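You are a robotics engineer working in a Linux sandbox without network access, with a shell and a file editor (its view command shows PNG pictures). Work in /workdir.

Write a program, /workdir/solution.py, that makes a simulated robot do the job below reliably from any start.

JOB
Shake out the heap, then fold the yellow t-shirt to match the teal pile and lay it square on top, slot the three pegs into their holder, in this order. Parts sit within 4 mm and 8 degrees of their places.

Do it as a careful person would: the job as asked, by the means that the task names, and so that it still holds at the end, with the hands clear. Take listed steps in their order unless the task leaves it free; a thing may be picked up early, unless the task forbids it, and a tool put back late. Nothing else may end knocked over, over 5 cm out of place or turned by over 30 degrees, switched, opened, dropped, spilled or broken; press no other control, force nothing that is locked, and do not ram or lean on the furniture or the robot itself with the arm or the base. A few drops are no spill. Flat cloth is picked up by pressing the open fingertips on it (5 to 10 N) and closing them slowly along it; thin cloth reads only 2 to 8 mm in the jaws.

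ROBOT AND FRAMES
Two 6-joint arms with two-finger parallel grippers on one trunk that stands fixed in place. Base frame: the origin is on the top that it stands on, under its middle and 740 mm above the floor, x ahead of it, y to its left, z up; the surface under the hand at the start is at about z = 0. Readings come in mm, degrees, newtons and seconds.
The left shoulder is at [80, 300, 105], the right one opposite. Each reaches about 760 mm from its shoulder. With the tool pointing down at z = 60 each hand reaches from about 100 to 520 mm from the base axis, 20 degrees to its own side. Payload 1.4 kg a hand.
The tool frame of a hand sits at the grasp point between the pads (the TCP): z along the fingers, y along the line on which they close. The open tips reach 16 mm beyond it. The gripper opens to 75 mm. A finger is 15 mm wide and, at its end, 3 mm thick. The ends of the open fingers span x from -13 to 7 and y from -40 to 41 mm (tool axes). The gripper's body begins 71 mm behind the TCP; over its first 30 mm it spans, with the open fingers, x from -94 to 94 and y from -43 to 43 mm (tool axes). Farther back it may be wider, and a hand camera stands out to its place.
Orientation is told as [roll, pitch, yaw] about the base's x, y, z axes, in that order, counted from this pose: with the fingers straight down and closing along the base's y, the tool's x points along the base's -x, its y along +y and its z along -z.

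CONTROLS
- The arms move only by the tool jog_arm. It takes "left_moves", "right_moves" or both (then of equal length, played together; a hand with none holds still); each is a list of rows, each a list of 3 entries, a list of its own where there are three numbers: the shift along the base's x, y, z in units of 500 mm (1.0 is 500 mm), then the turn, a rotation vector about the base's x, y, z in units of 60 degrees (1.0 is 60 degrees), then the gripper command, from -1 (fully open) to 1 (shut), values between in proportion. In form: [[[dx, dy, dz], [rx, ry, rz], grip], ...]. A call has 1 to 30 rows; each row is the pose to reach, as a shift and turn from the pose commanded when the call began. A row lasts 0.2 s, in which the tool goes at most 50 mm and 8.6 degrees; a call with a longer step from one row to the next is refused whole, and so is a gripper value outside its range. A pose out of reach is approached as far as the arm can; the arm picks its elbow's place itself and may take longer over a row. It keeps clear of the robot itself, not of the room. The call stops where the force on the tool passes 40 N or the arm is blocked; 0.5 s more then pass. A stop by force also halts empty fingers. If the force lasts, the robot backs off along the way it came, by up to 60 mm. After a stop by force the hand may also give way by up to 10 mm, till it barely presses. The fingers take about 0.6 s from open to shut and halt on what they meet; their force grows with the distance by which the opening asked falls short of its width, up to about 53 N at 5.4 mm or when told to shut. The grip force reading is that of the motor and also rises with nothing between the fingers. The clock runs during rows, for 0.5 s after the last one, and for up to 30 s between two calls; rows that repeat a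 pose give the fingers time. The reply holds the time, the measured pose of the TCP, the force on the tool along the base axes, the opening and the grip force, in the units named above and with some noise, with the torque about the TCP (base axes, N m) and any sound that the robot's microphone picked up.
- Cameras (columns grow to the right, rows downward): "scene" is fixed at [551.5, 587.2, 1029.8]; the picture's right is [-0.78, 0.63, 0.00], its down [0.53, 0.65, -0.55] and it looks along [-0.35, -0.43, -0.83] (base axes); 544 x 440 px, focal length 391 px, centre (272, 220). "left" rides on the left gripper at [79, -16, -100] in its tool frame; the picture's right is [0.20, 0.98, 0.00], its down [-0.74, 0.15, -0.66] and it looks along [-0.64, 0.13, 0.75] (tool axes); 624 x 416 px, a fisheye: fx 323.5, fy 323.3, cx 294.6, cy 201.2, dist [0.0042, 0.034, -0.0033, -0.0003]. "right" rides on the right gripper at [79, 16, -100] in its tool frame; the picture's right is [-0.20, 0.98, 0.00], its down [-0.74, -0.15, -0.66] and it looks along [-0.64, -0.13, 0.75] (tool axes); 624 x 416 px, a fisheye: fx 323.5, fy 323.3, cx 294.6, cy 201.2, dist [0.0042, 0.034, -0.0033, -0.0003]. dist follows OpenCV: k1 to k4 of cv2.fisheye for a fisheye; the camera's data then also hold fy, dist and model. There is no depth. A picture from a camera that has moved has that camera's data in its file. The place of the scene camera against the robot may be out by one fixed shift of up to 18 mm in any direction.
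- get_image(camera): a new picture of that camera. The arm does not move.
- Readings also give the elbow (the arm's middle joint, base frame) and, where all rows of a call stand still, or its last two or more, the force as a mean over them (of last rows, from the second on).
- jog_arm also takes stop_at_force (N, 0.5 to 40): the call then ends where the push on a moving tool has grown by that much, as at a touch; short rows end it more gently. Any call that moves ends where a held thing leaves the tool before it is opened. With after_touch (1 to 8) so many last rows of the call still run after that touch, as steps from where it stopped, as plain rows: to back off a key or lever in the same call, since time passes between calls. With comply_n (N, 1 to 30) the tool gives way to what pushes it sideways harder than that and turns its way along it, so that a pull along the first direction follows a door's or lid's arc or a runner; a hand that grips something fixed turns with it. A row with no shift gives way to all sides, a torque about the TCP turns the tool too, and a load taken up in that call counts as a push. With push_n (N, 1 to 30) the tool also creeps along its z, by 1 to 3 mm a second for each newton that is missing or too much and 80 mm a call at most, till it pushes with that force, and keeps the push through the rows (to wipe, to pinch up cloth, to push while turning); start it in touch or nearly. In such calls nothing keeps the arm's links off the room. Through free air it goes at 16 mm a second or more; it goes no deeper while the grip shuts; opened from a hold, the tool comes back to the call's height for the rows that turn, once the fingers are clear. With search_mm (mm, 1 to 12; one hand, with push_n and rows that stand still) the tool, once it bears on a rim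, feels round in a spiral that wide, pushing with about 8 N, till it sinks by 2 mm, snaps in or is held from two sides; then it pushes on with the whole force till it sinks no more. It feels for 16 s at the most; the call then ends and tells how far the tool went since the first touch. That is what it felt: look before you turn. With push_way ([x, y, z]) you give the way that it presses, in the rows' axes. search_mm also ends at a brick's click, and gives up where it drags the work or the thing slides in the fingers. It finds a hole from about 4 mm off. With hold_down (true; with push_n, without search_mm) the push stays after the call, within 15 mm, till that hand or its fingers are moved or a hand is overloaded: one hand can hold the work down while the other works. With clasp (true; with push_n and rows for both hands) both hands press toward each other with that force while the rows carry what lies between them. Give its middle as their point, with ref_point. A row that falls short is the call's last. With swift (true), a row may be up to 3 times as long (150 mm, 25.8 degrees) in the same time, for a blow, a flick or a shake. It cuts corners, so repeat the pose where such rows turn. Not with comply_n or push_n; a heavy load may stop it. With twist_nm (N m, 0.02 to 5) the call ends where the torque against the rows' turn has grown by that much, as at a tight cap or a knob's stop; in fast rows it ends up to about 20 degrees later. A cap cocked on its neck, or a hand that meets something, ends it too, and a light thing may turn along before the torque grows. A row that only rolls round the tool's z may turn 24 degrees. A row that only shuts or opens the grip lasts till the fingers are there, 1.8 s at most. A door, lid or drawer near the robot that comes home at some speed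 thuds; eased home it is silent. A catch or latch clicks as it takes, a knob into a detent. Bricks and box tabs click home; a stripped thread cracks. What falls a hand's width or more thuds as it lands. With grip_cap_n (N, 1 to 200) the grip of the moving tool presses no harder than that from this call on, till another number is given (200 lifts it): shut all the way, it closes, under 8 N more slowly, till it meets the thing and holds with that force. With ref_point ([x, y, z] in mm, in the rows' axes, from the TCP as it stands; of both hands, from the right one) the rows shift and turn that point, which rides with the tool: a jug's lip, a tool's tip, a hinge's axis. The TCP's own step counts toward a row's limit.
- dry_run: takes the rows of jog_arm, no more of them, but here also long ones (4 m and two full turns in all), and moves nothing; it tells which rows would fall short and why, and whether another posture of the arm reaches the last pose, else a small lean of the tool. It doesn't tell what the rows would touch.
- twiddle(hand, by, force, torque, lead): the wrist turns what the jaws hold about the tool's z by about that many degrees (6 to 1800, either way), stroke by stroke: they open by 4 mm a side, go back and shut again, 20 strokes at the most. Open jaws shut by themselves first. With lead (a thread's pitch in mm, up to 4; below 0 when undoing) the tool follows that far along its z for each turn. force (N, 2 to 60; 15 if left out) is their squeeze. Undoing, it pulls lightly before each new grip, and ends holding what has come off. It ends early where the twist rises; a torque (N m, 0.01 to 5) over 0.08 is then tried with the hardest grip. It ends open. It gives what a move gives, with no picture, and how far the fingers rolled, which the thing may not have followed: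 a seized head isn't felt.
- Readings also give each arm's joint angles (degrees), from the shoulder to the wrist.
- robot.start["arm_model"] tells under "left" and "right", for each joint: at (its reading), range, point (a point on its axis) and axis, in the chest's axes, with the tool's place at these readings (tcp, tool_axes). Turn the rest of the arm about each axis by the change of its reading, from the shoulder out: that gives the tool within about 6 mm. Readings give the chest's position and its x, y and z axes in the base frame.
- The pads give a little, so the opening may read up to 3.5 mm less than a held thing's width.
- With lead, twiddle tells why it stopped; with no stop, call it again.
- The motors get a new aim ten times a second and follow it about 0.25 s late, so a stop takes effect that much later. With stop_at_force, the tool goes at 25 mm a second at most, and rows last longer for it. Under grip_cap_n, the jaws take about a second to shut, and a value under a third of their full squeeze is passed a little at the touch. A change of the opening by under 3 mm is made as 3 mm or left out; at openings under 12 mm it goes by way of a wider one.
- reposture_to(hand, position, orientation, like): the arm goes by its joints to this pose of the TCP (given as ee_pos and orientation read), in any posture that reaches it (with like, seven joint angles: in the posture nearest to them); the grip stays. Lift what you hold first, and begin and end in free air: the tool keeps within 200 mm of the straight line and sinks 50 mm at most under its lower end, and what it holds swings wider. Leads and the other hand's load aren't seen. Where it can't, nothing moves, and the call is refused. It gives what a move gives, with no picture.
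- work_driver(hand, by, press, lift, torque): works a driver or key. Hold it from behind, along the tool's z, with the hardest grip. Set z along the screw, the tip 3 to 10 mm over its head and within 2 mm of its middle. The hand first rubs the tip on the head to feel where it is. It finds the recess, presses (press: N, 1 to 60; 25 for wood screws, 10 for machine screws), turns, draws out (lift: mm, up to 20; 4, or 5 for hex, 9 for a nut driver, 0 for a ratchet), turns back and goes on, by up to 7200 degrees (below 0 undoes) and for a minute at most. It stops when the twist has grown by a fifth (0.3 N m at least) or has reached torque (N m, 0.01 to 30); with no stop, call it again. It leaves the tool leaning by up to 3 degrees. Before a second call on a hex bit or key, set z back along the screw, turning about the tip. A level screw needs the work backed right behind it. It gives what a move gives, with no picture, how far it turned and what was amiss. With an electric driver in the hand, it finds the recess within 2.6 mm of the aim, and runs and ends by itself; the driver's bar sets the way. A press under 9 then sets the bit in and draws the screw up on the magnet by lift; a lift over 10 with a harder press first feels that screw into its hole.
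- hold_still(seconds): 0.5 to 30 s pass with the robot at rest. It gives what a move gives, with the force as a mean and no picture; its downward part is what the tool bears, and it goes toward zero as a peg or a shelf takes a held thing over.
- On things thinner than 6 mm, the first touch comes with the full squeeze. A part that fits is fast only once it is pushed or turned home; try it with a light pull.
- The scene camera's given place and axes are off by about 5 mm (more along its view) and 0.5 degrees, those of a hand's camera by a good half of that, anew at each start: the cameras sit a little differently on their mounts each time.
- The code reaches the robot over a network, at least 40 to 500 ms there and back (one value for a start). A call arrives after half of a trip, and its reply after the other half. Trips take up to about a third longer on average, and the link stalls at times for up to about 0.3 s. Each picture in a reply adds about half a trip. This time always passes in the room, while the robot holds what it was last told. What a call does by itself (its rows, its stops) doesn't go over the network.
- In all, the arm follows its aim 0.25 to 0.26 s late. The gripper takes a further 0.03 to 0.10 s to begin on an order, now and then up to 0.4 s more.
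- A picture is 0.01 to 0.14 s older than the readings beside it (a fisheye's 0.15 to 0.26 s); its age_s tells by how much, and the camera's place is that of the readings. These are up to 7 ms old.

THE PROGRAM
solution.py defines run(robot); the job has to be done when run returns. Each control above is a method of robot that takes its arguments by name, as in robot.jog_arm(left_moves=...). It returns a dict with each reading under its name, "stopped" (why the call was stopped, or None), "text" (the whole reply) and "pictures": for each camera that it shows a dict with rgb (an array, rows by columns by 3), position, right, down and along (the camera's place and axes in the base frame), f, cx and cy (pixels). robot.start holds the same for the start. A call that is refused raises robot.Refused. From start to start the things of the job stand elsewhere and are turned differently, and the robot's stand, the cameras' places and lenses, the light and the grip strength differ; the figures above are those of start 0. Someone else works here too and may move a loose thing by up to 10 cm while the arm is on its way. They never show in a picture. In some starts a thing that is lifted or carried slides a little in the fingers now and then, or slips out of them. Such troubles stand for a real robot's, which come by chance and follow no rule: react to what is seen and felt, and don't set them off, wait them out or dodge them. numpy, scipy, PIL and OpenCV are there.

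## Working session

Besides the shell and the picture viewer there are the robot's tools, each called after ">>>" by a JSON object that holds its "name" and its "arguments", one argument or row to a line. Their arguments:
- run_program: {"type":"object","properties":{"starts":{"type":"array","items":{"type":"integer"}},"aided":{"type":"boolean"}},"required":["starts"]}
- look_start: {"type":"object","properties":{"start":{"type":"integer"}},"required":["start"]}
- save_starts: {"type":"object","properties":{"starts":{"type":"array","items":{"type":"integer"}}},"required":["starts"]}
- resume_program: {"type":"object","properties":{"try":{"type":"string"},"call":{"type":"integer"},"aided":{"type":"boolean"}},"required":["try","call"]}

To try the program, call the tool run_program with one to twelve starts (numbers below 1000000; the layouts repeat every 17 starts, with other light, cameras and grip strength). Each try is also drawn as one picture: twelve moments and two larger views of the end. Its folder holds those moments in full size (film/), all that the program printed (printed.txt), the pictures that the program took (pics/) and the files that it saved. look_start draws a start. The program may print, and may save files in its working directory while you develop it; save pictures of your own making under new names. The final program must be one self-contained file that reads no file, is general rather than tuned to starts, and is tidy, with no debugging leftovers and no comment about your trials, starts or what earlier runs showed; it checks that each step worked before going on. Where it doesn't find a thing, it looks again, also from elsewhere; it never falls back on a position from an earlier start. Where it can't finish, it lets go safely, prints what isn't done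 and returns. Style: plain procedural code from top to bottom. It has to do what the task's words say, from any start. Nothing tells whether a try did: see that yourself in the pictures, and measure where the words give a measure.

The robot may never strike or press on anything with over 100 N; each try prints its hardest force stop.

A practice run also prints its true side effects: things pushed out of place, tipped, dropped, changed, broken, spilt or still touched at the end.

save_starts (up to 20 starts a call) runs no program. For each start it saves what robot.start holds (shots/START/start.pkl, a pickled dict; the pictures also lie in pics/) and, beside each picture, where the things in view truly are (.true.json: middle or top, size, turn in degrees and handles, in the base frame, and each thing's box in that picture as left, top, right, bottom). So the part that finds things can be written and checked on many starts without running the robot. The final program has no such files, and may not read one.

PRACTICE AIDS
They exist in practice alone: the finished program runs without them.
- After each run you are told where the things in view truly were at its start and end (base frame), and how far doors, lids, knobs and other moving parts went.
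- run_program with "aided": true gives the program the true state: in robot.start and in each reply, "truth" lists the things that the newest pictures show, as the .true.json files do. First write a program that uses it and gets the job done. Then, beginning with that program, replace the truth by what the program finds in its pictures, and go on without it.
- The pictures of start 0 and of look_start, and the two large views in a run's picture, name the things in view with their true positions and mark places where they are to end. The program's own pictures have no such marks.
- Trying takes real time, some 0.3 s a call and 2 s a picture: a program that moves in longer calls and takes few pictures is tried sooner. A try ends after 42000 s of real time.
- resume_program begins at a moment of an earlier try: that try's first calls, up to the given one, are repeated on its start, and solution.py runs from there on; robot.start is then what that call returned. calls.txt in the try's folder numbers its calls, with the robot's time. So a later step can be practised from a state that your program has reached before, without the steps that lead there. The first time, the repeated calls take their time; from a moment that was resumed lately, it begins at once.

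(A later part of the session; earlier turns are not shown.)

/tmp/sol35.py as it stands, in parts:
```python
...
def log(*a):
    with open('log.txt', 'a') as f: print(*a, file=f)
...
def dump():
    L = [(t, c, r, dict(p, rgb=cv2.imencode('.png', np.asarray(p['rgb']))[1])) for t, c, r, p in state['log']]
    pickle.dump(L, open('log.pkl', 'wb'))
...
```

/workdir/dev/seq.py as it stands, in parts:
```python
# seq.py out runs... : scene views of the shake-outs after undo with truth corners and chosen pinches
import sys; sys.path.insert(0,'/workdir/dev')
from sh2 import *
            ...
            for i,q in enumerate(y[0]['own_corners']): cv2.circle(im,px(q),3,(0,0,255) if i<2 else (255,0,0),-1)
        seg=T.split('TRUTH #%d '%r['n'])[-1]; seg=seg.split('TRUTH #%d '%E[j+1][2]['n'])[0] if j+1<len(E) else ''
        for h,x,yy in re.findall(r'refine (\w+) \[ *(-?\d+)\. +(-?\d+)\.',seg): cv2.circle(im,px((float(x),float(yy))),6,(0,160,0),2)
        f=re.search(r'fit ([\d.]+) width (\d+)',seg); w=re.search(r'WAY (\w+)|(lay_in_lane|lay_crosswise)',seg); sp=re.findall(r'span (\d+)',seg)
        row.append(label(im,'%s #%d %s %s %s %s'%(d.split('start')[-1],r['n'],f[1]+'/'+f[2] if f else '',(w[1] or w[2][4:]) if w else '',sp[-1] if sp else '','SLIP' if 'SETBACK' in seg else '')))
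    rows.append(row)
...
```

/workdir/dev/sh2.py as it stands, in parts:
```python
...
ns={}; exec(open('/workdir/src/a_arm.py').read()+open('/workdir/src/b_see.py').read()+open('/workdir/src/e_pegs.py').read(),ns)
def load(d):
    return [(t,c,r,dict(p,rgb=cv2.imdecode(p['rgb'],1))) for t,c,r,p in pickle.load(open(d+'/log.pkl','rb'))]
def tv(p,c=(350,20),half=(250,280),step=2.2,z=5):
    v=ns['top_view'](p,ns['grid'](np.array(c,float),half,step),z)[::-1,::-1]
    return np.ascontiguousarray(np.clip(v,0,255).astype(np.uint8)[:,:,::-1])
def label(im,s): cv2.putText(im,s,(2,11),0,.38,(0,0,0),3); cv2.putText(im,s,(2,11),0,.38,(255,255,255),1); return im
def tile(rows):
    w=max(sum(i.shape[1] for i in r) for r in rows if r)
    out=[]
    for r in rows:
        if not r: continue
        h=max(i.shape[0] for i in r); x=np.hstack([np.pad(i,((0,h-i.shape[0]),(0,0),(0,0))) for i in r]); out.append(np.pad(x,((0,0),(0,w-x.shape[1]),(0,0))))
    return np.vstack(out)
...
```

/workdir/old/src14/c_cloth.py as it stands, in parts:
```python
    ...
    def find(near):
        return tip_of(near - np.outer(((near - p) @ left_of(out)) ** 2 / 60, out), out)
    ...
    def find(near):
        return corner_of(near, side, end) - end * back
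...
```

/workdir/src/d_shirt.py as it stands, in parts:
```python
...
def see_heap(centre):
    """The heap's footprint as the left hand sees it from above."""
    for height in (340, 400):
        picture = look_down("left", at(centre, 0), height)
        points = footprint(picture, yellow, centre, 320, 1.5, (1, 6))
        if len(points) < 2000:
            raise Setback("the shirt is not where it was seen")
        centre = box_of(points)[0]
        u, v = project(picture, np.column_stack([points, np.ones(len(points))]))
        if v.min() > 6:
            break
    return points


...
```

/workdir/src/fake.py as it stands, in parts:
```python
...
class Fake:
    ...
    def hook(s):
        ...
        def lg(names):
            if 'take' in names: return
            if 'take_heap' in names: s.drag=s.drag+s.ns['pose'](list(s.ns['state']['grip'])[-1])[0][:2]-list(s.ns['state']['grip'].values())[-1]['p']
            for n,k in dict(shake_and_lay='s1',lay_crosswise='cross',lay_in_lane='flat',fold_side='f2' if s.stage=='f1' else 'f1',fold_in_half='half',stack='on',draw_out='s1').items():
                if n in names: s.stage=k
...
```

View /tmp/b.png

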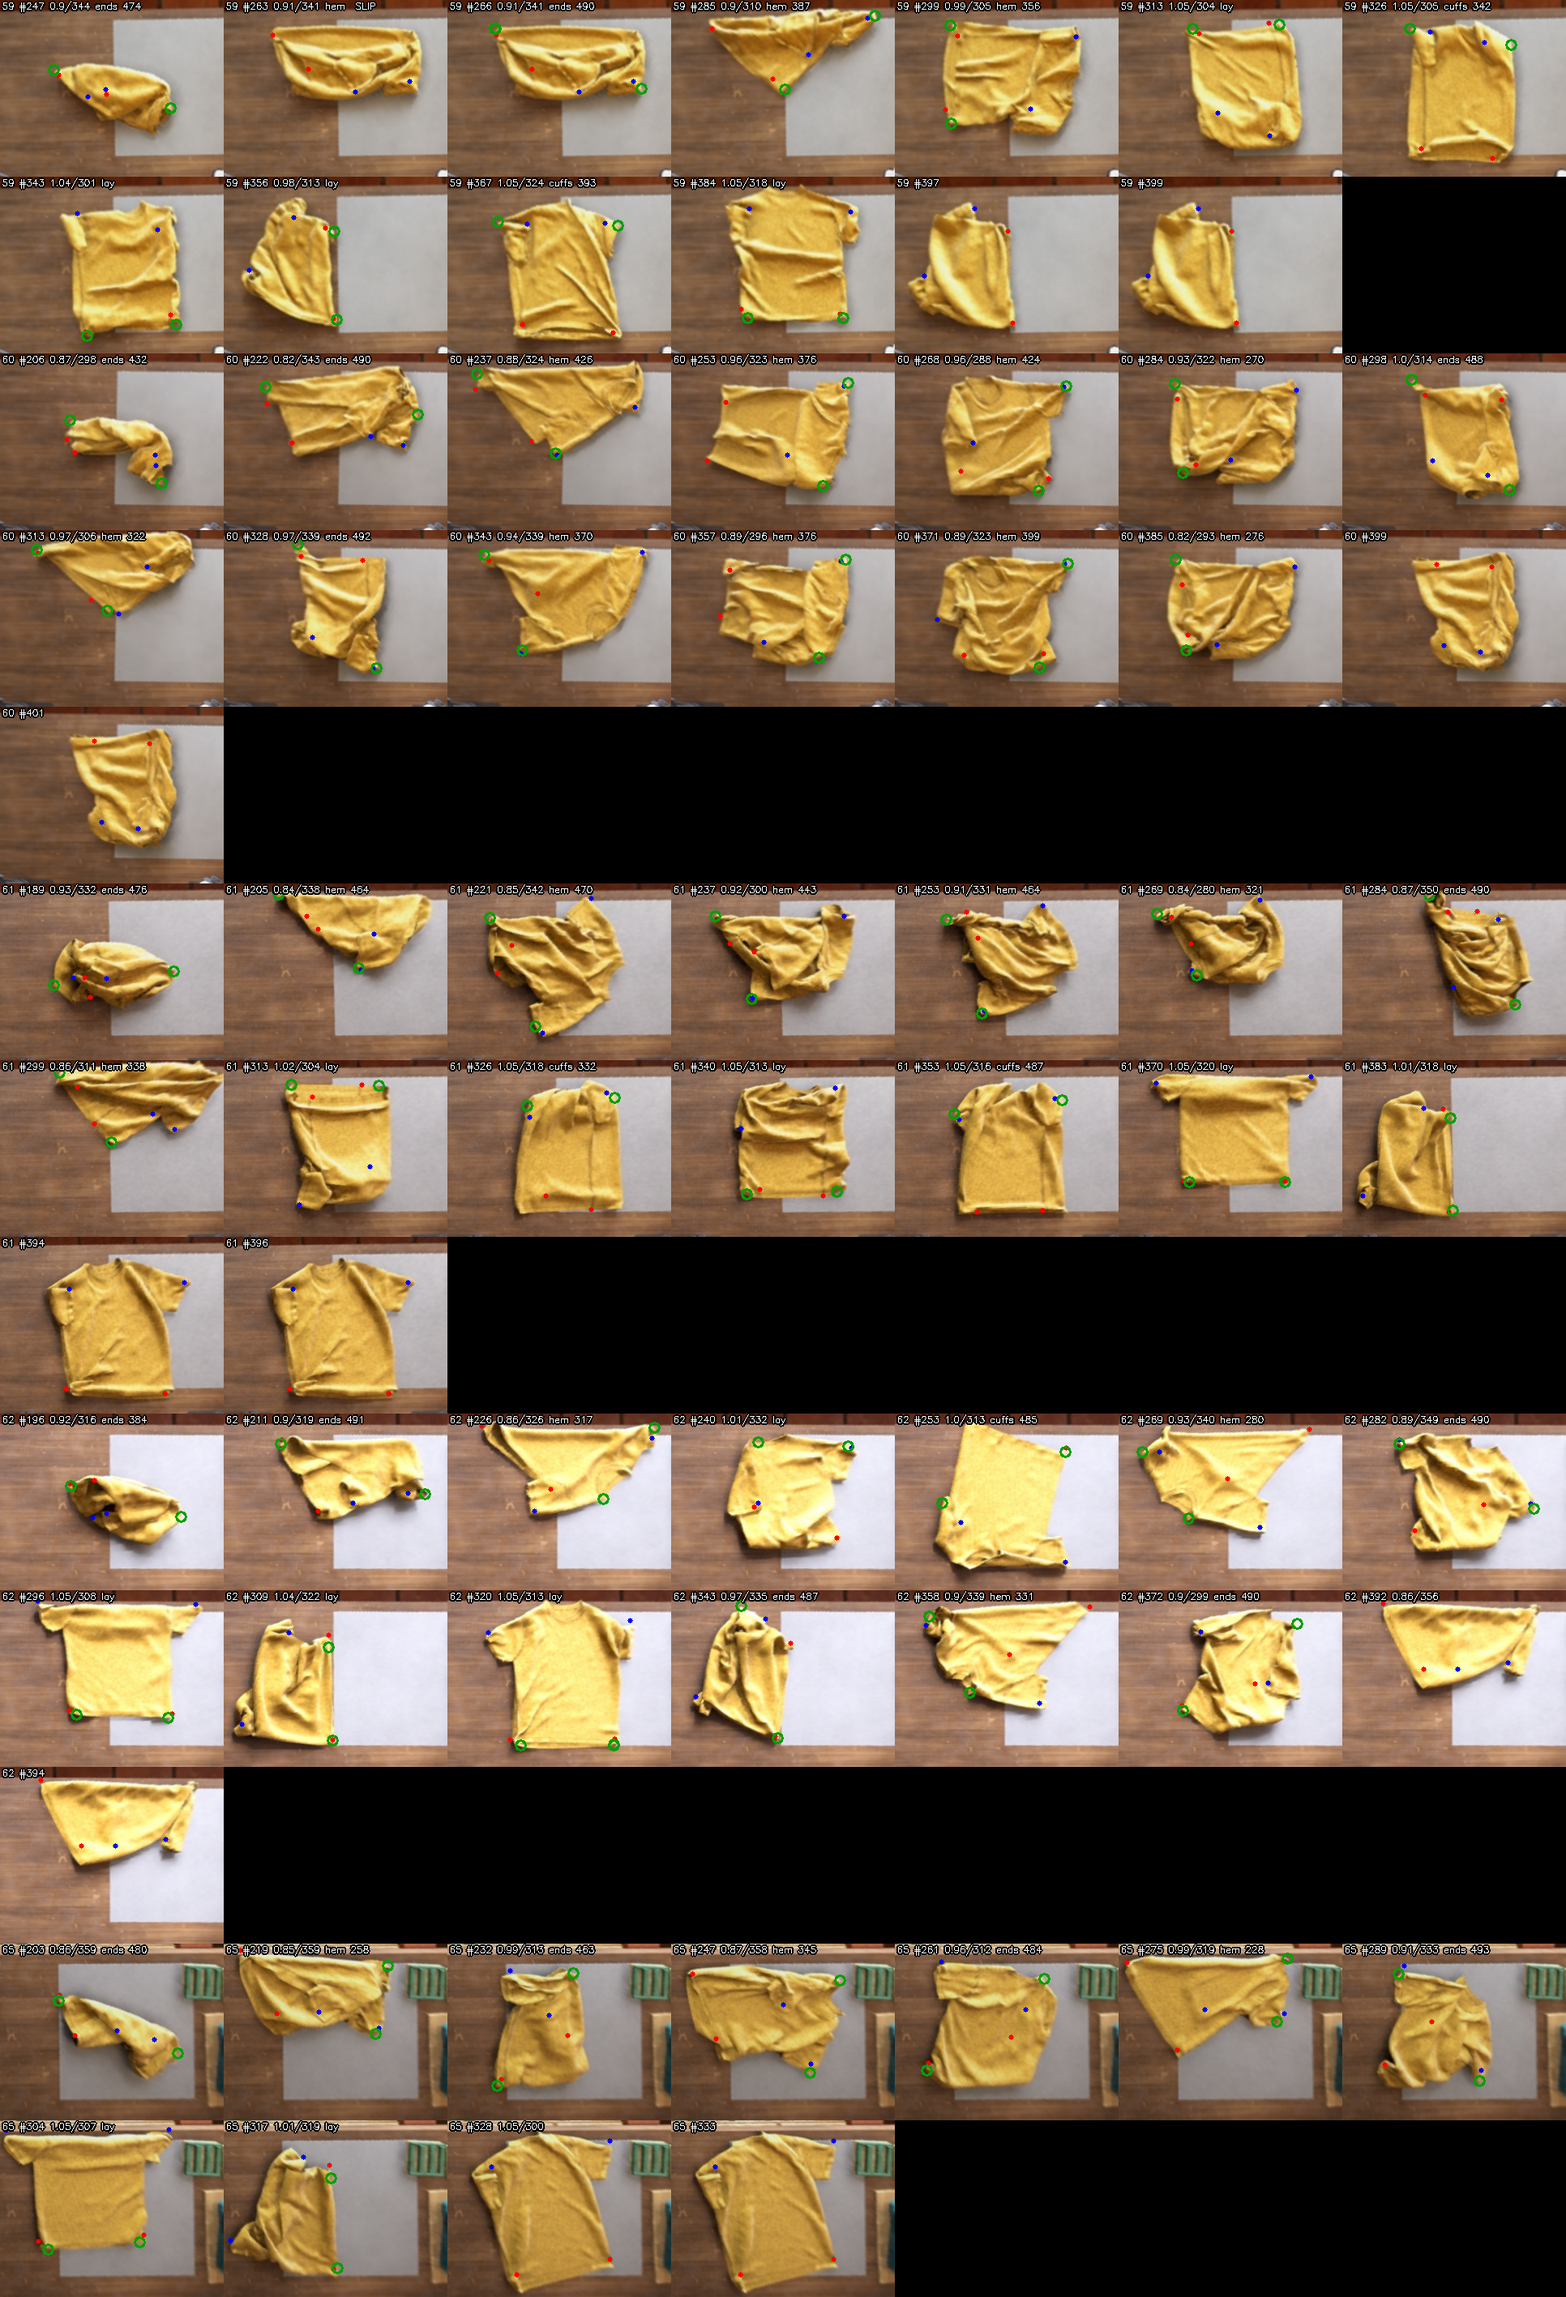

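View /tmp/c.png

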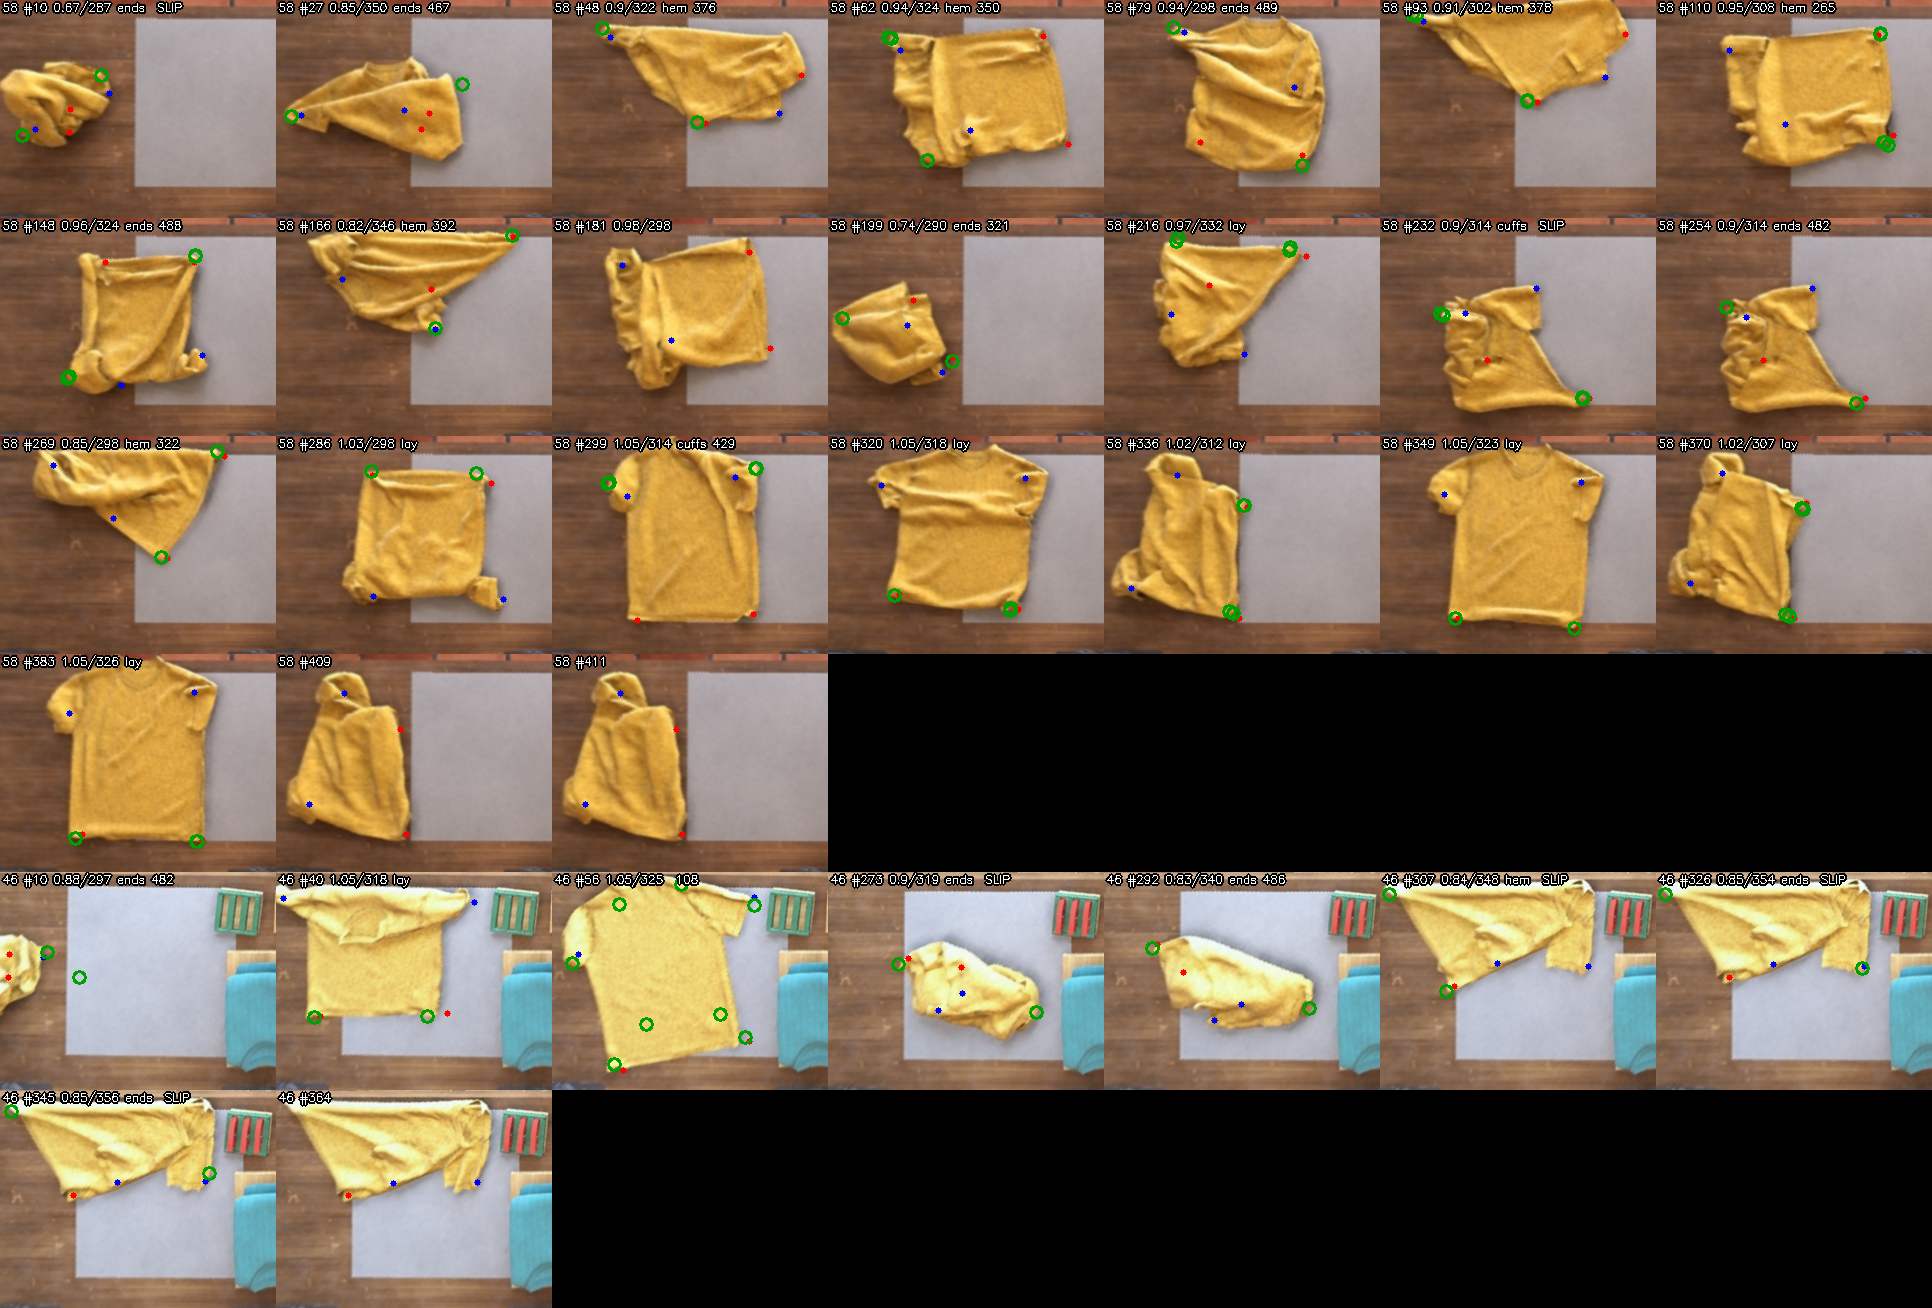

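```bash
cd /workdir; awk '/^#347 /{f=1} /^#385 /{exit} f' runs/035_start58/log.txt | grep -vE "TRUTH pile|fly|room|snap" | sed -E "s/\{'centre.*'own_corners'/own/; s/ F \[.*\] w/ w/; s/wall [0-9]+//" | cut -c1-170 | head -120
```

```text
#347 shake_out.lay.lay_in_lane t 677.3   
    left [141.1 132.2  72.4] err [-1.  1. -1.] [-6.3, 0.2, -113.9] w 18.3
    right [ 140.8 -133.    80. ] err [-1.  1.  1.] [-31.7, 6.6, -88.8] w 18.7
#348 shake_out.see_shirt.see_shirt t 680.7   
    left [145.  535.2 151.6] err [-0.  0.  2.] [-0.4, -14.1, 69.8] w 18.3
    right [  -2.8 -677.7  149.2] err [ 3. -3. -1.] [0.5, -14.1, -100.3] w 18.7
  TRUTH #349 own: [[171.0, 162.0, 4.0], [148.0, -129.0, 12.0], [498.0, -133.0, 19.0], [470.0, 195.0, 1.0]], 'lies_open': 0.9, 'neck': [579.0, -14.0, 2.0]}
  hem [161.  31.] -4.0 -4.4 fit 1.05 width 323.0 length 434.0
  line [161.  31.] -5.1 width 322.0 length 434.0
#350 shake_out.front_is_up.look_down t 684.3   
    left [507.1  11.2 116.8] err [-0.  4. -1.] [-9.7, 32.7, 83.3] w 74.8
#351 shake_out.front_is_up.look_down t 685.3   
    left [507.1  11.2 116.8] err [0. 0. 0.] [-9.7, 32.7, 83.3] w 74.8
  neckline 1.8 full True
  WAY lay
#353 shake_out.lay.lay_crosswise t 689.3   
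    left [174.4 153.7  62.1] err [ 0. -2.  0.] [8.0, 27.7, -88.6] w 38.9
    right [ 182.6 -132.1   62.9] err [-2.  2.  1.] [4.3, 38.5, -12.7] w 38.6
  refine left [172. 169.] guess [0. 0.] shift [-10. -40.] agreed 0.99
  refine right [ 149. -116.] guess [0. 0.] shift [ -8. -12.] agreed 0.98
#356 shake_out.lay.lay_crosswise t 691.9   
    left [165.4 122.4  59.3] err [ 2. -0.  0.] [7.2, 12.2, -92.3] w 38.9
    right [ 179.9 -144.6   60.8] err [-0.  0. -1.] [2.9, 39.0, -7.2] w 38.6
  refine left [172. 169.] guess [-10. -40.] shift [-10. -40.] agreed 0.96
  refine right [ 149. -116.] guess [ -8. -12.] shift [ -8. -12.] agreed 0.98
#359 shake_out.lay.lay_crosswise t 694.1   
    left [168.4 129.4   7.9] err [-2.  1.  2.] [6.6, 11.6, -92.3] w 38.9
    right [ 162.6 -143.4    9.5] err [-0. -2.  1.] [2.7, 38.9, -6.6] w 38.6
#360 shake_out.lay.lay_crosswise t 696.9   
    left [184.9 135.4   3.1] err [-3.  7. -3.] [6.0, 13.6, -92.2] w 2.5
    right [ 160.5 -126.4    5.6] err [-5. -2. -3.] [1.4, 40.8, -7.7] w 0.0
MISS ['right']
#361 shake_out.lay.lay_crosswise t 699.1   
    right [ 140.4 -129.6   56.3] err [ 5.  3. -9.] [2.6, 38.9, -6.5] w 16.0
#362 shake_out.lay.lay_crosswise t 700.7   
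    right [ 187.  -144.6   62.5] err [1. 2. 1.] [2.7, 38.9, -8.1] w 46.0
  refine right [ 149. -116.] guess [ -8. -12.] shift [-15.  -5.] agreed 0.98
#364 shake_out.lay.lay_crosswise t 702.6   
    right [ 159.8 -138.9   11.1] err [-2. -3.  2.] [4.9, 38.4, -2.1] w 46.0
#365 shake_out.lay.lay_crosswise t 706.0   
    right [ 158.  -120.4    3.4] err [-4. -4. -6.] [4.0, 39.7, -2.4] w 2.1
#366 shake_out.lay.lay_crosswise t 713.5   
    left [252.1 275.1 336.7] err [ 6. -9. -2.] [41.1, -42.8, -53.8] w 2.5
    right [472.6 159.6 329.5] err [-0.  5. -9.] [77.4, -2.3, -18.5] w 1.9
#367 shake_out.lay.lay_crosswise t 717.3   
    left [182.8  37.5   7.1] err [ 3. -7. -5.] [-0.9, -2.9, 0.0] w 2.5
    right [442.6  53.6   8.8] err [ 2.  9. -3.] [18.6, -12.0, 18.2] w 2.1
#368 shake_out.lay.lay_crosswise t 719.7   
    left [176.6   4.3  65.7] err [ 0.  1. -2.] [-1.4, -3.0, 0.4] w 18.5
    right [451.6  16.2  64. ] err [ 3. -4. -7.] [20.0, -15.8, 16.0] w 18.1
#369 shake_out.see_shirt.see_shirt t 723.4   
    left [145.1 533.9 153.3] err [-0. -1.  3.] [-0.1, -13.7, 70.5] w 18.5
    right [  -7.5 -676.7  150.5] err [-2. -2.  1.] [0.4, -14.0, -100.4] w 18.1
  TRUTH #370 own: [[172.0, 18.0, 2.0], [447.0, -12.0, 7.0], [521.0, 190.0, 1.0], [255.0, 267.0, 1.0]], 'lies_open': 0.53, 'neck': [379.0, 128.0, 2.0]}
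  hem [319.  15.] 84.0 83.0 fit 1.02 width 307.0 length 293.0
  line [304.  17.] 63.9 width 317.0 length 308.0
  WAY lay
#371 shake_out.lay.lay_in_lane t 727.9   
    left [171.9  45.5  56.6] err [-2. -0. -3.] [5.0, -19.0, -28.7] w 39.5
    right [432.9  -0.6  57.3] err [-1.  0. -0.] [7.6, -3.8, -25.8] w 39.1
  refine left [181.  39.] guess [0. 0.] shift [ -2. -32.] agreed 0.93
  refine right [434.  -4.] guess [0. 0.] shift [-5. -5.] agreed 0.96
#374 shake_out.lay.lay_in_lane t 730.5   
    left [159.8   9.8  62.3] err [-2. -0.  2.] [4.2, -26.9, -40.0] w 39.5
    right [429.2  -2.4  62.1] err [-1. -0.  4.] [7.8, -4.5, -27.2] w 39.1
  refine left [176.  29.] guess [ -2. -32.] shift [ -2. -38.] agreed 0.95
  refine right [436.  -0.] guess [-5. -5.] shift [-8. -2.] agreed 0.97
#377 shake_out.lay.lay_in_lane t 732.8   
    left [177.7   7.9  12. ] err [3. 2. 4.] [4.6, -26.9, -41.0] w 39.3
    right [430.8   3.1   4.1] err [ 1.  2. -1.] [7.9, -4.4, -27.2] w 39.1
#378 shake_out.lay.lay_in_lane t 735.6   
    left [191.   14.2  12.1] err [ 1. -9.  2.] [3.2, -28.2, -40.2] w 2.9
    right [436.1  18.6   1.3] err [-3. -2. -1.] [7.7, -4.0, -26.7] w 2.5
#379 shake_out.lay.lay_in_lane t 742.0   
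    left [585.8 132.2 416.8] err [-1.  8. -8.] [73.3, 4.1, -114.3] w 2.5
    right [ 589.  -122.3  415.1] err [  2.   2. -10.] [76.2, 5.2, -109.8] w 2.5
#380 shake_out.lay.lay_in_lane t 747.2   
    left [175.1 124.7  15.2] err [2. 0. 5.] [-5.6, 0.7, -118.1] w 2.3
    right [ 178.8 -127.4   11.9] err [ 6. -3.  2.] [-52.4, 1.8, -107.0] w 2.3
#381 shake_out.lay.lay_in_lane t 749.7   
    left [141.6 130.8  73.6] err [-0. -0. -3.] [-6.4, 0.7, -118.1] w 18.5
    right [ 142.1 -130.3   78.7] err [-4.  3.  0.] [-34.2, 8.0, -91.1] w 18.5
#382 shake_out.see_shirt.see_shirt t 753.1   
    left [143.7 535.2 150.2] err [-2.  0.  0.] [-0.2, -14.0, 69.9] w 18.5
    right [  -5.2 -677.1  148.4] err [ 1. -3. -2.] [0.4, -13.9, -100.0] w 18.5
  TRUTH #383 own: [[176.0, 153.0, 11.0], [162.0, -137.0, 10.0], [518.0, -117.0, 19.0], [468.0, 184.0, 1.0]], 'lies_open': 0.9, 'neck': [589.0, 4.0, 3.0]}
  hem [164.  27.] 0.0 -1.4 fit 1.05 width 326.0 length 444.0
  line [164.  28.] -1.5 width 321.0 length 441.0
#384 shake_out.front_is_up.look_down t 756.7   
    left [519.2  23.5 120.1] err [ 1. -2.  2.] [-9.6, 32.6, 83.5] w 75.0
```

```bash
cd /workdir; cat > /tmp/mkset.py <<'E'
import sys,glob,os; sys.path.insert(0,'/workdir/dev')
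from sh2 import *
S=[]
for d in sorted(glob.glob('runs/0[23][0-9]_*')):
    if not os.path.exists(d+'/log.pkl') or int(d[5:8])<26: continue
    T=open(d+'/log.txt').read()
    if 'shake_and_lay' not in T: continue
    raw=pickle.load(open(d+'/log.pkl','rb'))
    for t,c,r,p in raw:
        if c!='scene' or not t.endswith('shake_out.see_shirt') or not r.get('truth'): continue
        k=T.find('TRUTH #%d '%r['n']); pre=T[:k]
        calls=re.findall(r'\n#\d+ (\S+)',pre); calls=[x for x in calls if 'see_shirt' not in x and 'park' not in x]
        if not calls or not re.search('shake_and_lay',calls[-1]): continue
        sp=re.findall(r'\nspan (\d+)',pre)
        way=(re.findall(r'SHAKEN (\w+)',pre) or ['?'])[-1]
        p=dict(p,rgb=cv2.imdecode(p['rgb'],1))
        y=[k for k in r['truth'] if 'yellow' in k['name']]
        if not y or not sp: continue
        pts=ns['footprint'](p,ns['yellow'],(350,60),(300,560),2,(3,))
        S.append(dict(id=d[5:8]+'_'+d.split('start')[1]+'#%d'%r['n'],p=p,pts=pts,oc=np.array(y[0]['own_corners'])[:,:2],neck=np.array(y[0]['neck'][:2]),open=y[0]['lies_open'],taut=int(sp[-1]),way=way,first=len(re.findall(r'shake_and_lay.let_go|shake_and_lay t',pre))))
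pickle.dump(S,open('/tmp/set.pkl','wb')); print(len(S))
E
python /tmp/mkset.py; python - <<'E'
import pickle,numpy as np,collections
S=pickle.load(open('/tmp/set.pkl','rb'))
C=collections.Counter()
for s in S:
    oc=s['oc']; far=oc[:,0]>oc[:,0].max()-70
    t=s['taut']; b='<300' if t<300 else '<365' if t<365 else '<415' if t<415 else '<445' if t<445 else 'long'
    C[b,'hem%d cuff%d'%(far[:2].sum(),far[2:].sum())]+=1
for k in sorted(C): print(k,C[k])
E
```

```text
161
('<365', 'hem0 cuff1') 4
('<365', 'hem0 cuff2') 1
('<365', 'hem1 cuff0') 3
('<365', 'hem1 cuff1') 2
('<365', 'hem2 cuff0') 5
('<415', 'hem0 cuff1') 5
('<415', 'hem1 cuff0') 14
('<415', 'hem1 cuff1') 5
('<415', 'hem1 cuff2') 2
('<415', 'hem2 cuff0') 1
('<445', 'hem0 cuff1') 1
('<445', 'hem0 cuff2') 3
('<445', 'hem1 cuff0') 5
('<445', 'hem1 cuff1') 3
('<445', 'hem1 cuff2') 1
('long', 'hem0 cuff1') 2
('long', 'hem0 cuff2') 64
('long', 'hem1 cuff0') 20
('long', 'hem1 cuff1') 19
('long', 'hem1 cuff2') 1
```

```bash
cd /workdir; sed -i "s/not t.endswith('shake_out.see_shirt')/'shake_out.see_shirt' not in t/" /tmp/mkset.py; python /tmp/mkset.py; cat > /tmp/show.py <<'E'
import sys; sys.path.insert(0,'/workdir/dev')
from sh2 import *
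exec(''.join(l for l in open('/workdir/src/d_shirt.py') if '#dbg' not in l),ns)
S=pickle.load(open('/tmp/set.pkl','rb'))
st=3.0; c=np.array([390,20.]); half=(230,320)
px=lambda P:tuple(int(v) for v in ((np.array(half)-(np.array(P[:2])-c))/st)[::-1])
def pic(s,text='',marks=()):
    im=tv(s['p'],c,half,st,5)
    for i,q in enumerate(s['oc']): cv2.circle(im,px(q),3,(0,0,255) if i<2 else (255,0,0),-1)
    for q in marks: cv2.circle(im,px(q),6,(0,160,0),2)
    return label(im,'%s %d %s'%(s['id'][1:],s['taut'],text))
def sheet(ims,f,n=8): cv2.imwrite(f,tile([ims[i:i+n] for i in range(0,len(ims),n)]))
if __name__=='__main__':
    ims=[]
    for s in S:
        if s['taut']<365:
            hem,along,fit=ns['find_hem'](s['pts'],-ns['AHEAD'])
            ims.append(pic(s,'%.2f %d'%(fit,ns['angle'](along))))
    sheet(ims,'/tmp/a.png'); print(len(ims))
E
python /tmp/show.py
```

```text
250
44
```

View /tmp/a.png

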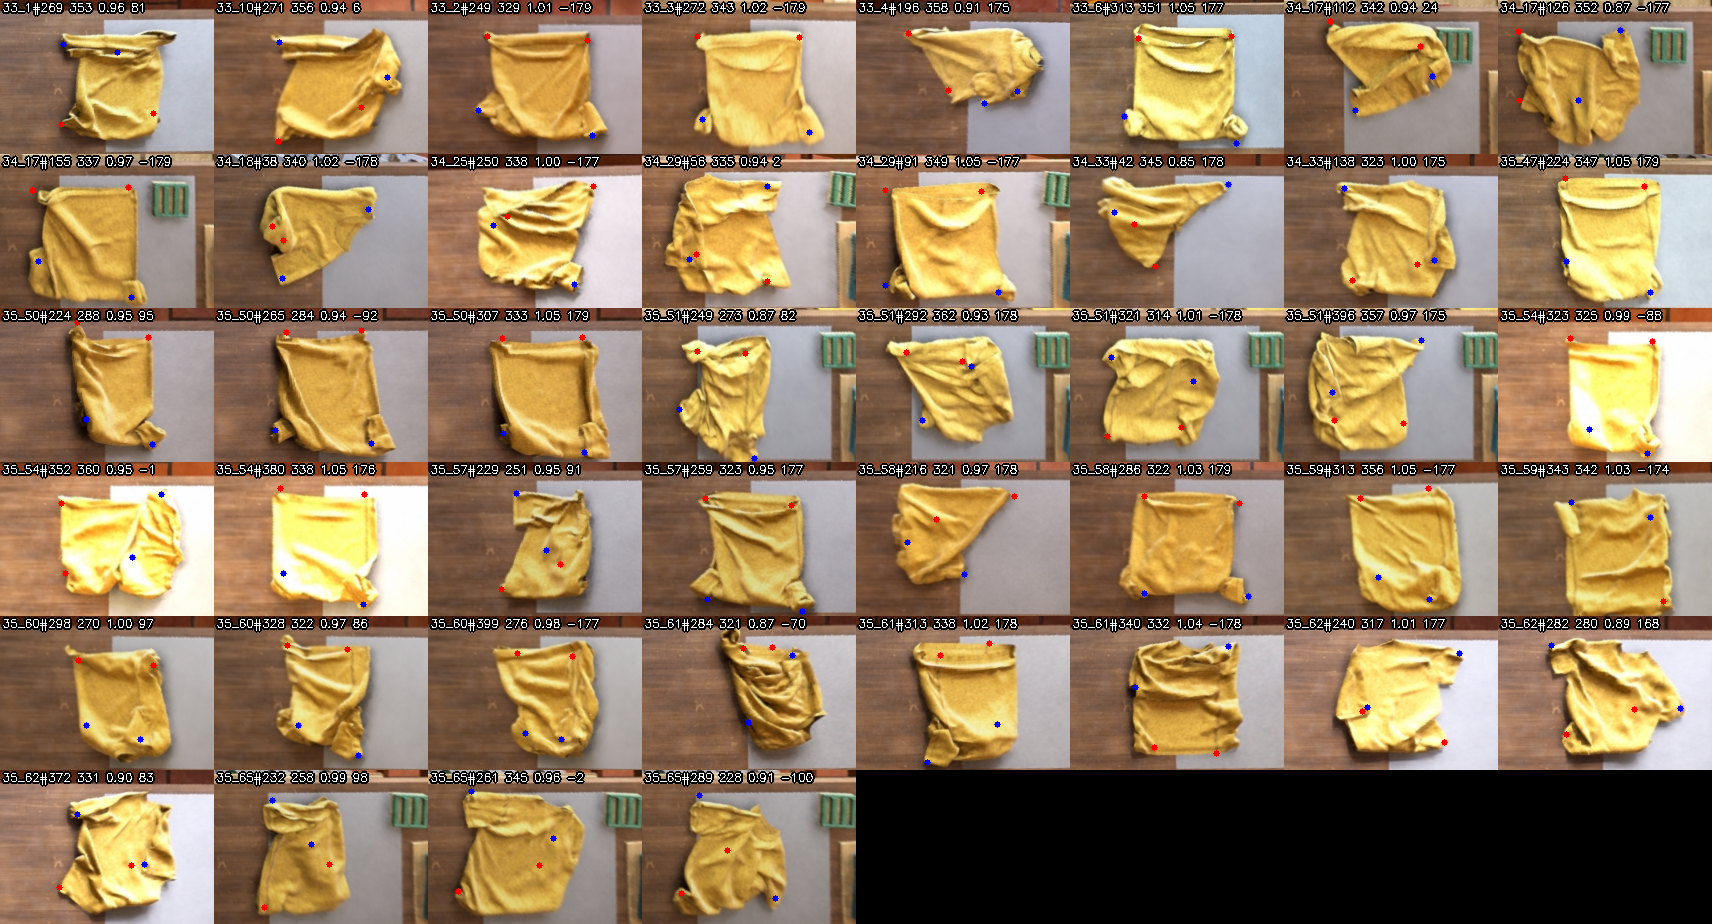

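```bash
cd /workdir; cat > /tmp/t1.py <<'E'
import sys; sys.path.insert(0,'/tmp')
from show import *
R=[]
for s in S:
    if s['taut']<365:
        P=s['pts']; oc=s['oc']; true=oc[:2,0].min()>440 and oc[2:,0].max()<400
        x0=np.percentile(P[:,0],98)
        lv=np.arange(25,200,12); sides=np.array([np.percentile(np.append(P[abs(x0-P[:,0]-l)<6,1],P[:,1].mean()),[.5,99.5]) for l in lv])
        res=[np.abs(sides[:,k]-np.polyval(np.polyfit(lv,sides[:,k],1),lv)).max() for k in (0,1)]
        w=np.ptp(sides,axis=1)
        R.append((true,round(max(res)),s['id'],s['taut'],'w',w[[1,5,9,14]].round().astype(int).tolist(),'len',round(np.ptp(P[:,0])),'area',len(P)*4//1000, 'fit',round(ns['find_hem'](P,-ns['AHEAD'])[2],2)))
for r in sorted(R): print(*r)
E
python /tmp/t1.py
cat > /tmp/t2.py <<'E'
import sys; sys.path.insert(0,'/tmp')
from show import *
ims=[]
for s in S:
    if s['taut']>=365 and (s['oc'][:2,0].max()>470):
        P=s['pts']
        try: E=[ns['side_edge'](P,k) for k in (1,-1)]
        except ValueError: continue
        e=min(E,key=lambda e:e[0]); d=[np.linalg.norm(s['oc'][:2]-q,axis=1).min() for q in e[1:]]
        s['ok']=(d[0]<75,d[1]<75)
        ims.append((d[0]<75,pic(s,'%.0f %.0f'%(E[0][0],E[1][0]),e[1:])))
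print(len(ims),sum(o for o,_ in ims))
sheet([i for o,i in ims if not o],'/tmp/a.png'); sheet([i for o,i in ims if o],'/tmp/b.png',9)
E
python /tmp/t2.py
```

```text
False 6 035_54#352 360 w [349, 361, 359, 357] len 338 area 100 fit 0.95
False 8 035_51#292 362 w [336, 302, 284, 266] len 318 area 81 fit 0.93
False 10 034_25#250 338 w [324, 324, 290, 286] len 328 area 90 fit 1.0
False 11 035_59#343 342 w [328, 320, 308, 302] len 404 area 114 fit 1.03
False 11 035_61#340 332 w [314, 322, 300, 322] len 346 area 102 fit 1.04
False 14 034_17#126 352 w [346, 359, 338, 349] len 350 area 98 fit 0.87
False 20 035_61#284 321 w [243, 218, 250, 245] len 370 area 69 fit 0.87
False 20 035_62#372 331 w [296, 258, 276, 302] len 368 area 94 fit 0.9
False 22 033_1#269 353 w [274, 248, 258, 250] len 328 area 82 fit 0.96
False 22 034_29#56 335 w [284, 291, 293, 332] len 366 area 103 fit 0.94
False 22 035_51#321 314 w [330, 310, 312, 324] len 320 area 96 fit 1.01
False 22 035_51#396 357 w [318, 305, 284, 289] len 358 area 96 fit 0.97
False 23 035_65#232 258 w [231, 206, 222, 245] len 354 area 79 fit 0.99
False 25 033_4#196 358 w [359, 334, 284, 230] len 228 area 63 fit 0.91
False 25 034_33#42 345 w [338, 289, 210, 134] len 270 area 55 fit 0.85
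False 25 035_62#240 317 w [332, 326, 296, 314] len 338 area 97 fit 1.01
False 25 035_62#282 280 w [297, 328, 328, 345] len 346 area 99 fit 0.89
False 25 035_65#261 345 w [324, 346, 324, 332] len 374 area 114 fit 0.96
False 25 035_65#289 228 w [228, 240, 280, 304] len 340 area 85 fit 0.91
False 28 034_33#138 323 w [299, 266, 289, 322] len 352 area 101 fit 1.0
False 29 034_18#38 340 w [328, 332, 281, 209] len 300 area 70 fit 1.02
False 29 035_57#229 251 w [222, 226, 208, 228] len 324 area 69 fit 0.95
False 30 033_10#271 356 w [334, 318, 338, 313] len 338 area 99 fit 0.94
True 2 033_6#313 351 w [300, 300, 304, 304] len 358 area 107 fit 1.05
True 3 035_54#323 325 w [276, 272, 272, 262] len 364 area 87 fit 0.99
True 3 035_58#286 322 w [294, 303, 308, 312] len 338 area 98 fit 1.03
True 3 035_59#313 356 w [314, 314, 320, 314] len 374 area 108 fit 1.05
True 4 034_29#91 349 w [310, 308, 308, 292] len 352 area 107 fit 1.05
True 4 035_47#224 347 w [308, 302, 300, 292] len 378 area 106 fit 1.05
True 4 035_60#298 270 w [254, 262, 258, 268] len 350 area 82 fit 1.0
True 4 035_61#313 338 w [304, 293, 284, 262] len 374 area 97 fit 1.02
True 6 035_50#224 288 w [238, 236, 227, 224] len 370 area 72 fit 0.95
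True 10 035_60#399 276 w [290, 284, 266, 241] len 350 area 84 fit 0.98
True 11 033_3#272 343 w [314, 286, 282, 291] len 350 area 105 fit 1.02
True 11 035_50#307 333 w [316, 299, 302, 294] len 354 area 104 fit 1.05
True 12 035_50#265 284 w [276, 274, 292, 296] len 370 area 102 fit 0.94
True 13 035_57#259 323 w [292, 276, 270, 270] len 358 area 98 fit 0.95
True 14 035_54#380 338 w [312, 316, 320, 302] len 356 area 98 fit 1.05
True 14 035_58#216 321 w [326, 288, 258, 189] len 302 area 70 fit 0.97
True 22 033_2#249 329 w [288, 292, 286, 316] len 322 area 95 fit 1.01
True 23 034_17#155 337 w [291, 280, 285, 322] len 356 area 103 fit 0.97
True 28 035_60#328 322 w [254, 244, 226, 245] len 378 area 75 fit 0.97
True 36 035_51#249 273 w [252, 202, 210, 252] len 394 area 77 fit 0.87
True 43 034_17#112 342 w [362, 336, 302, 231] len 286 area 74 fit 0.94
97 69
```

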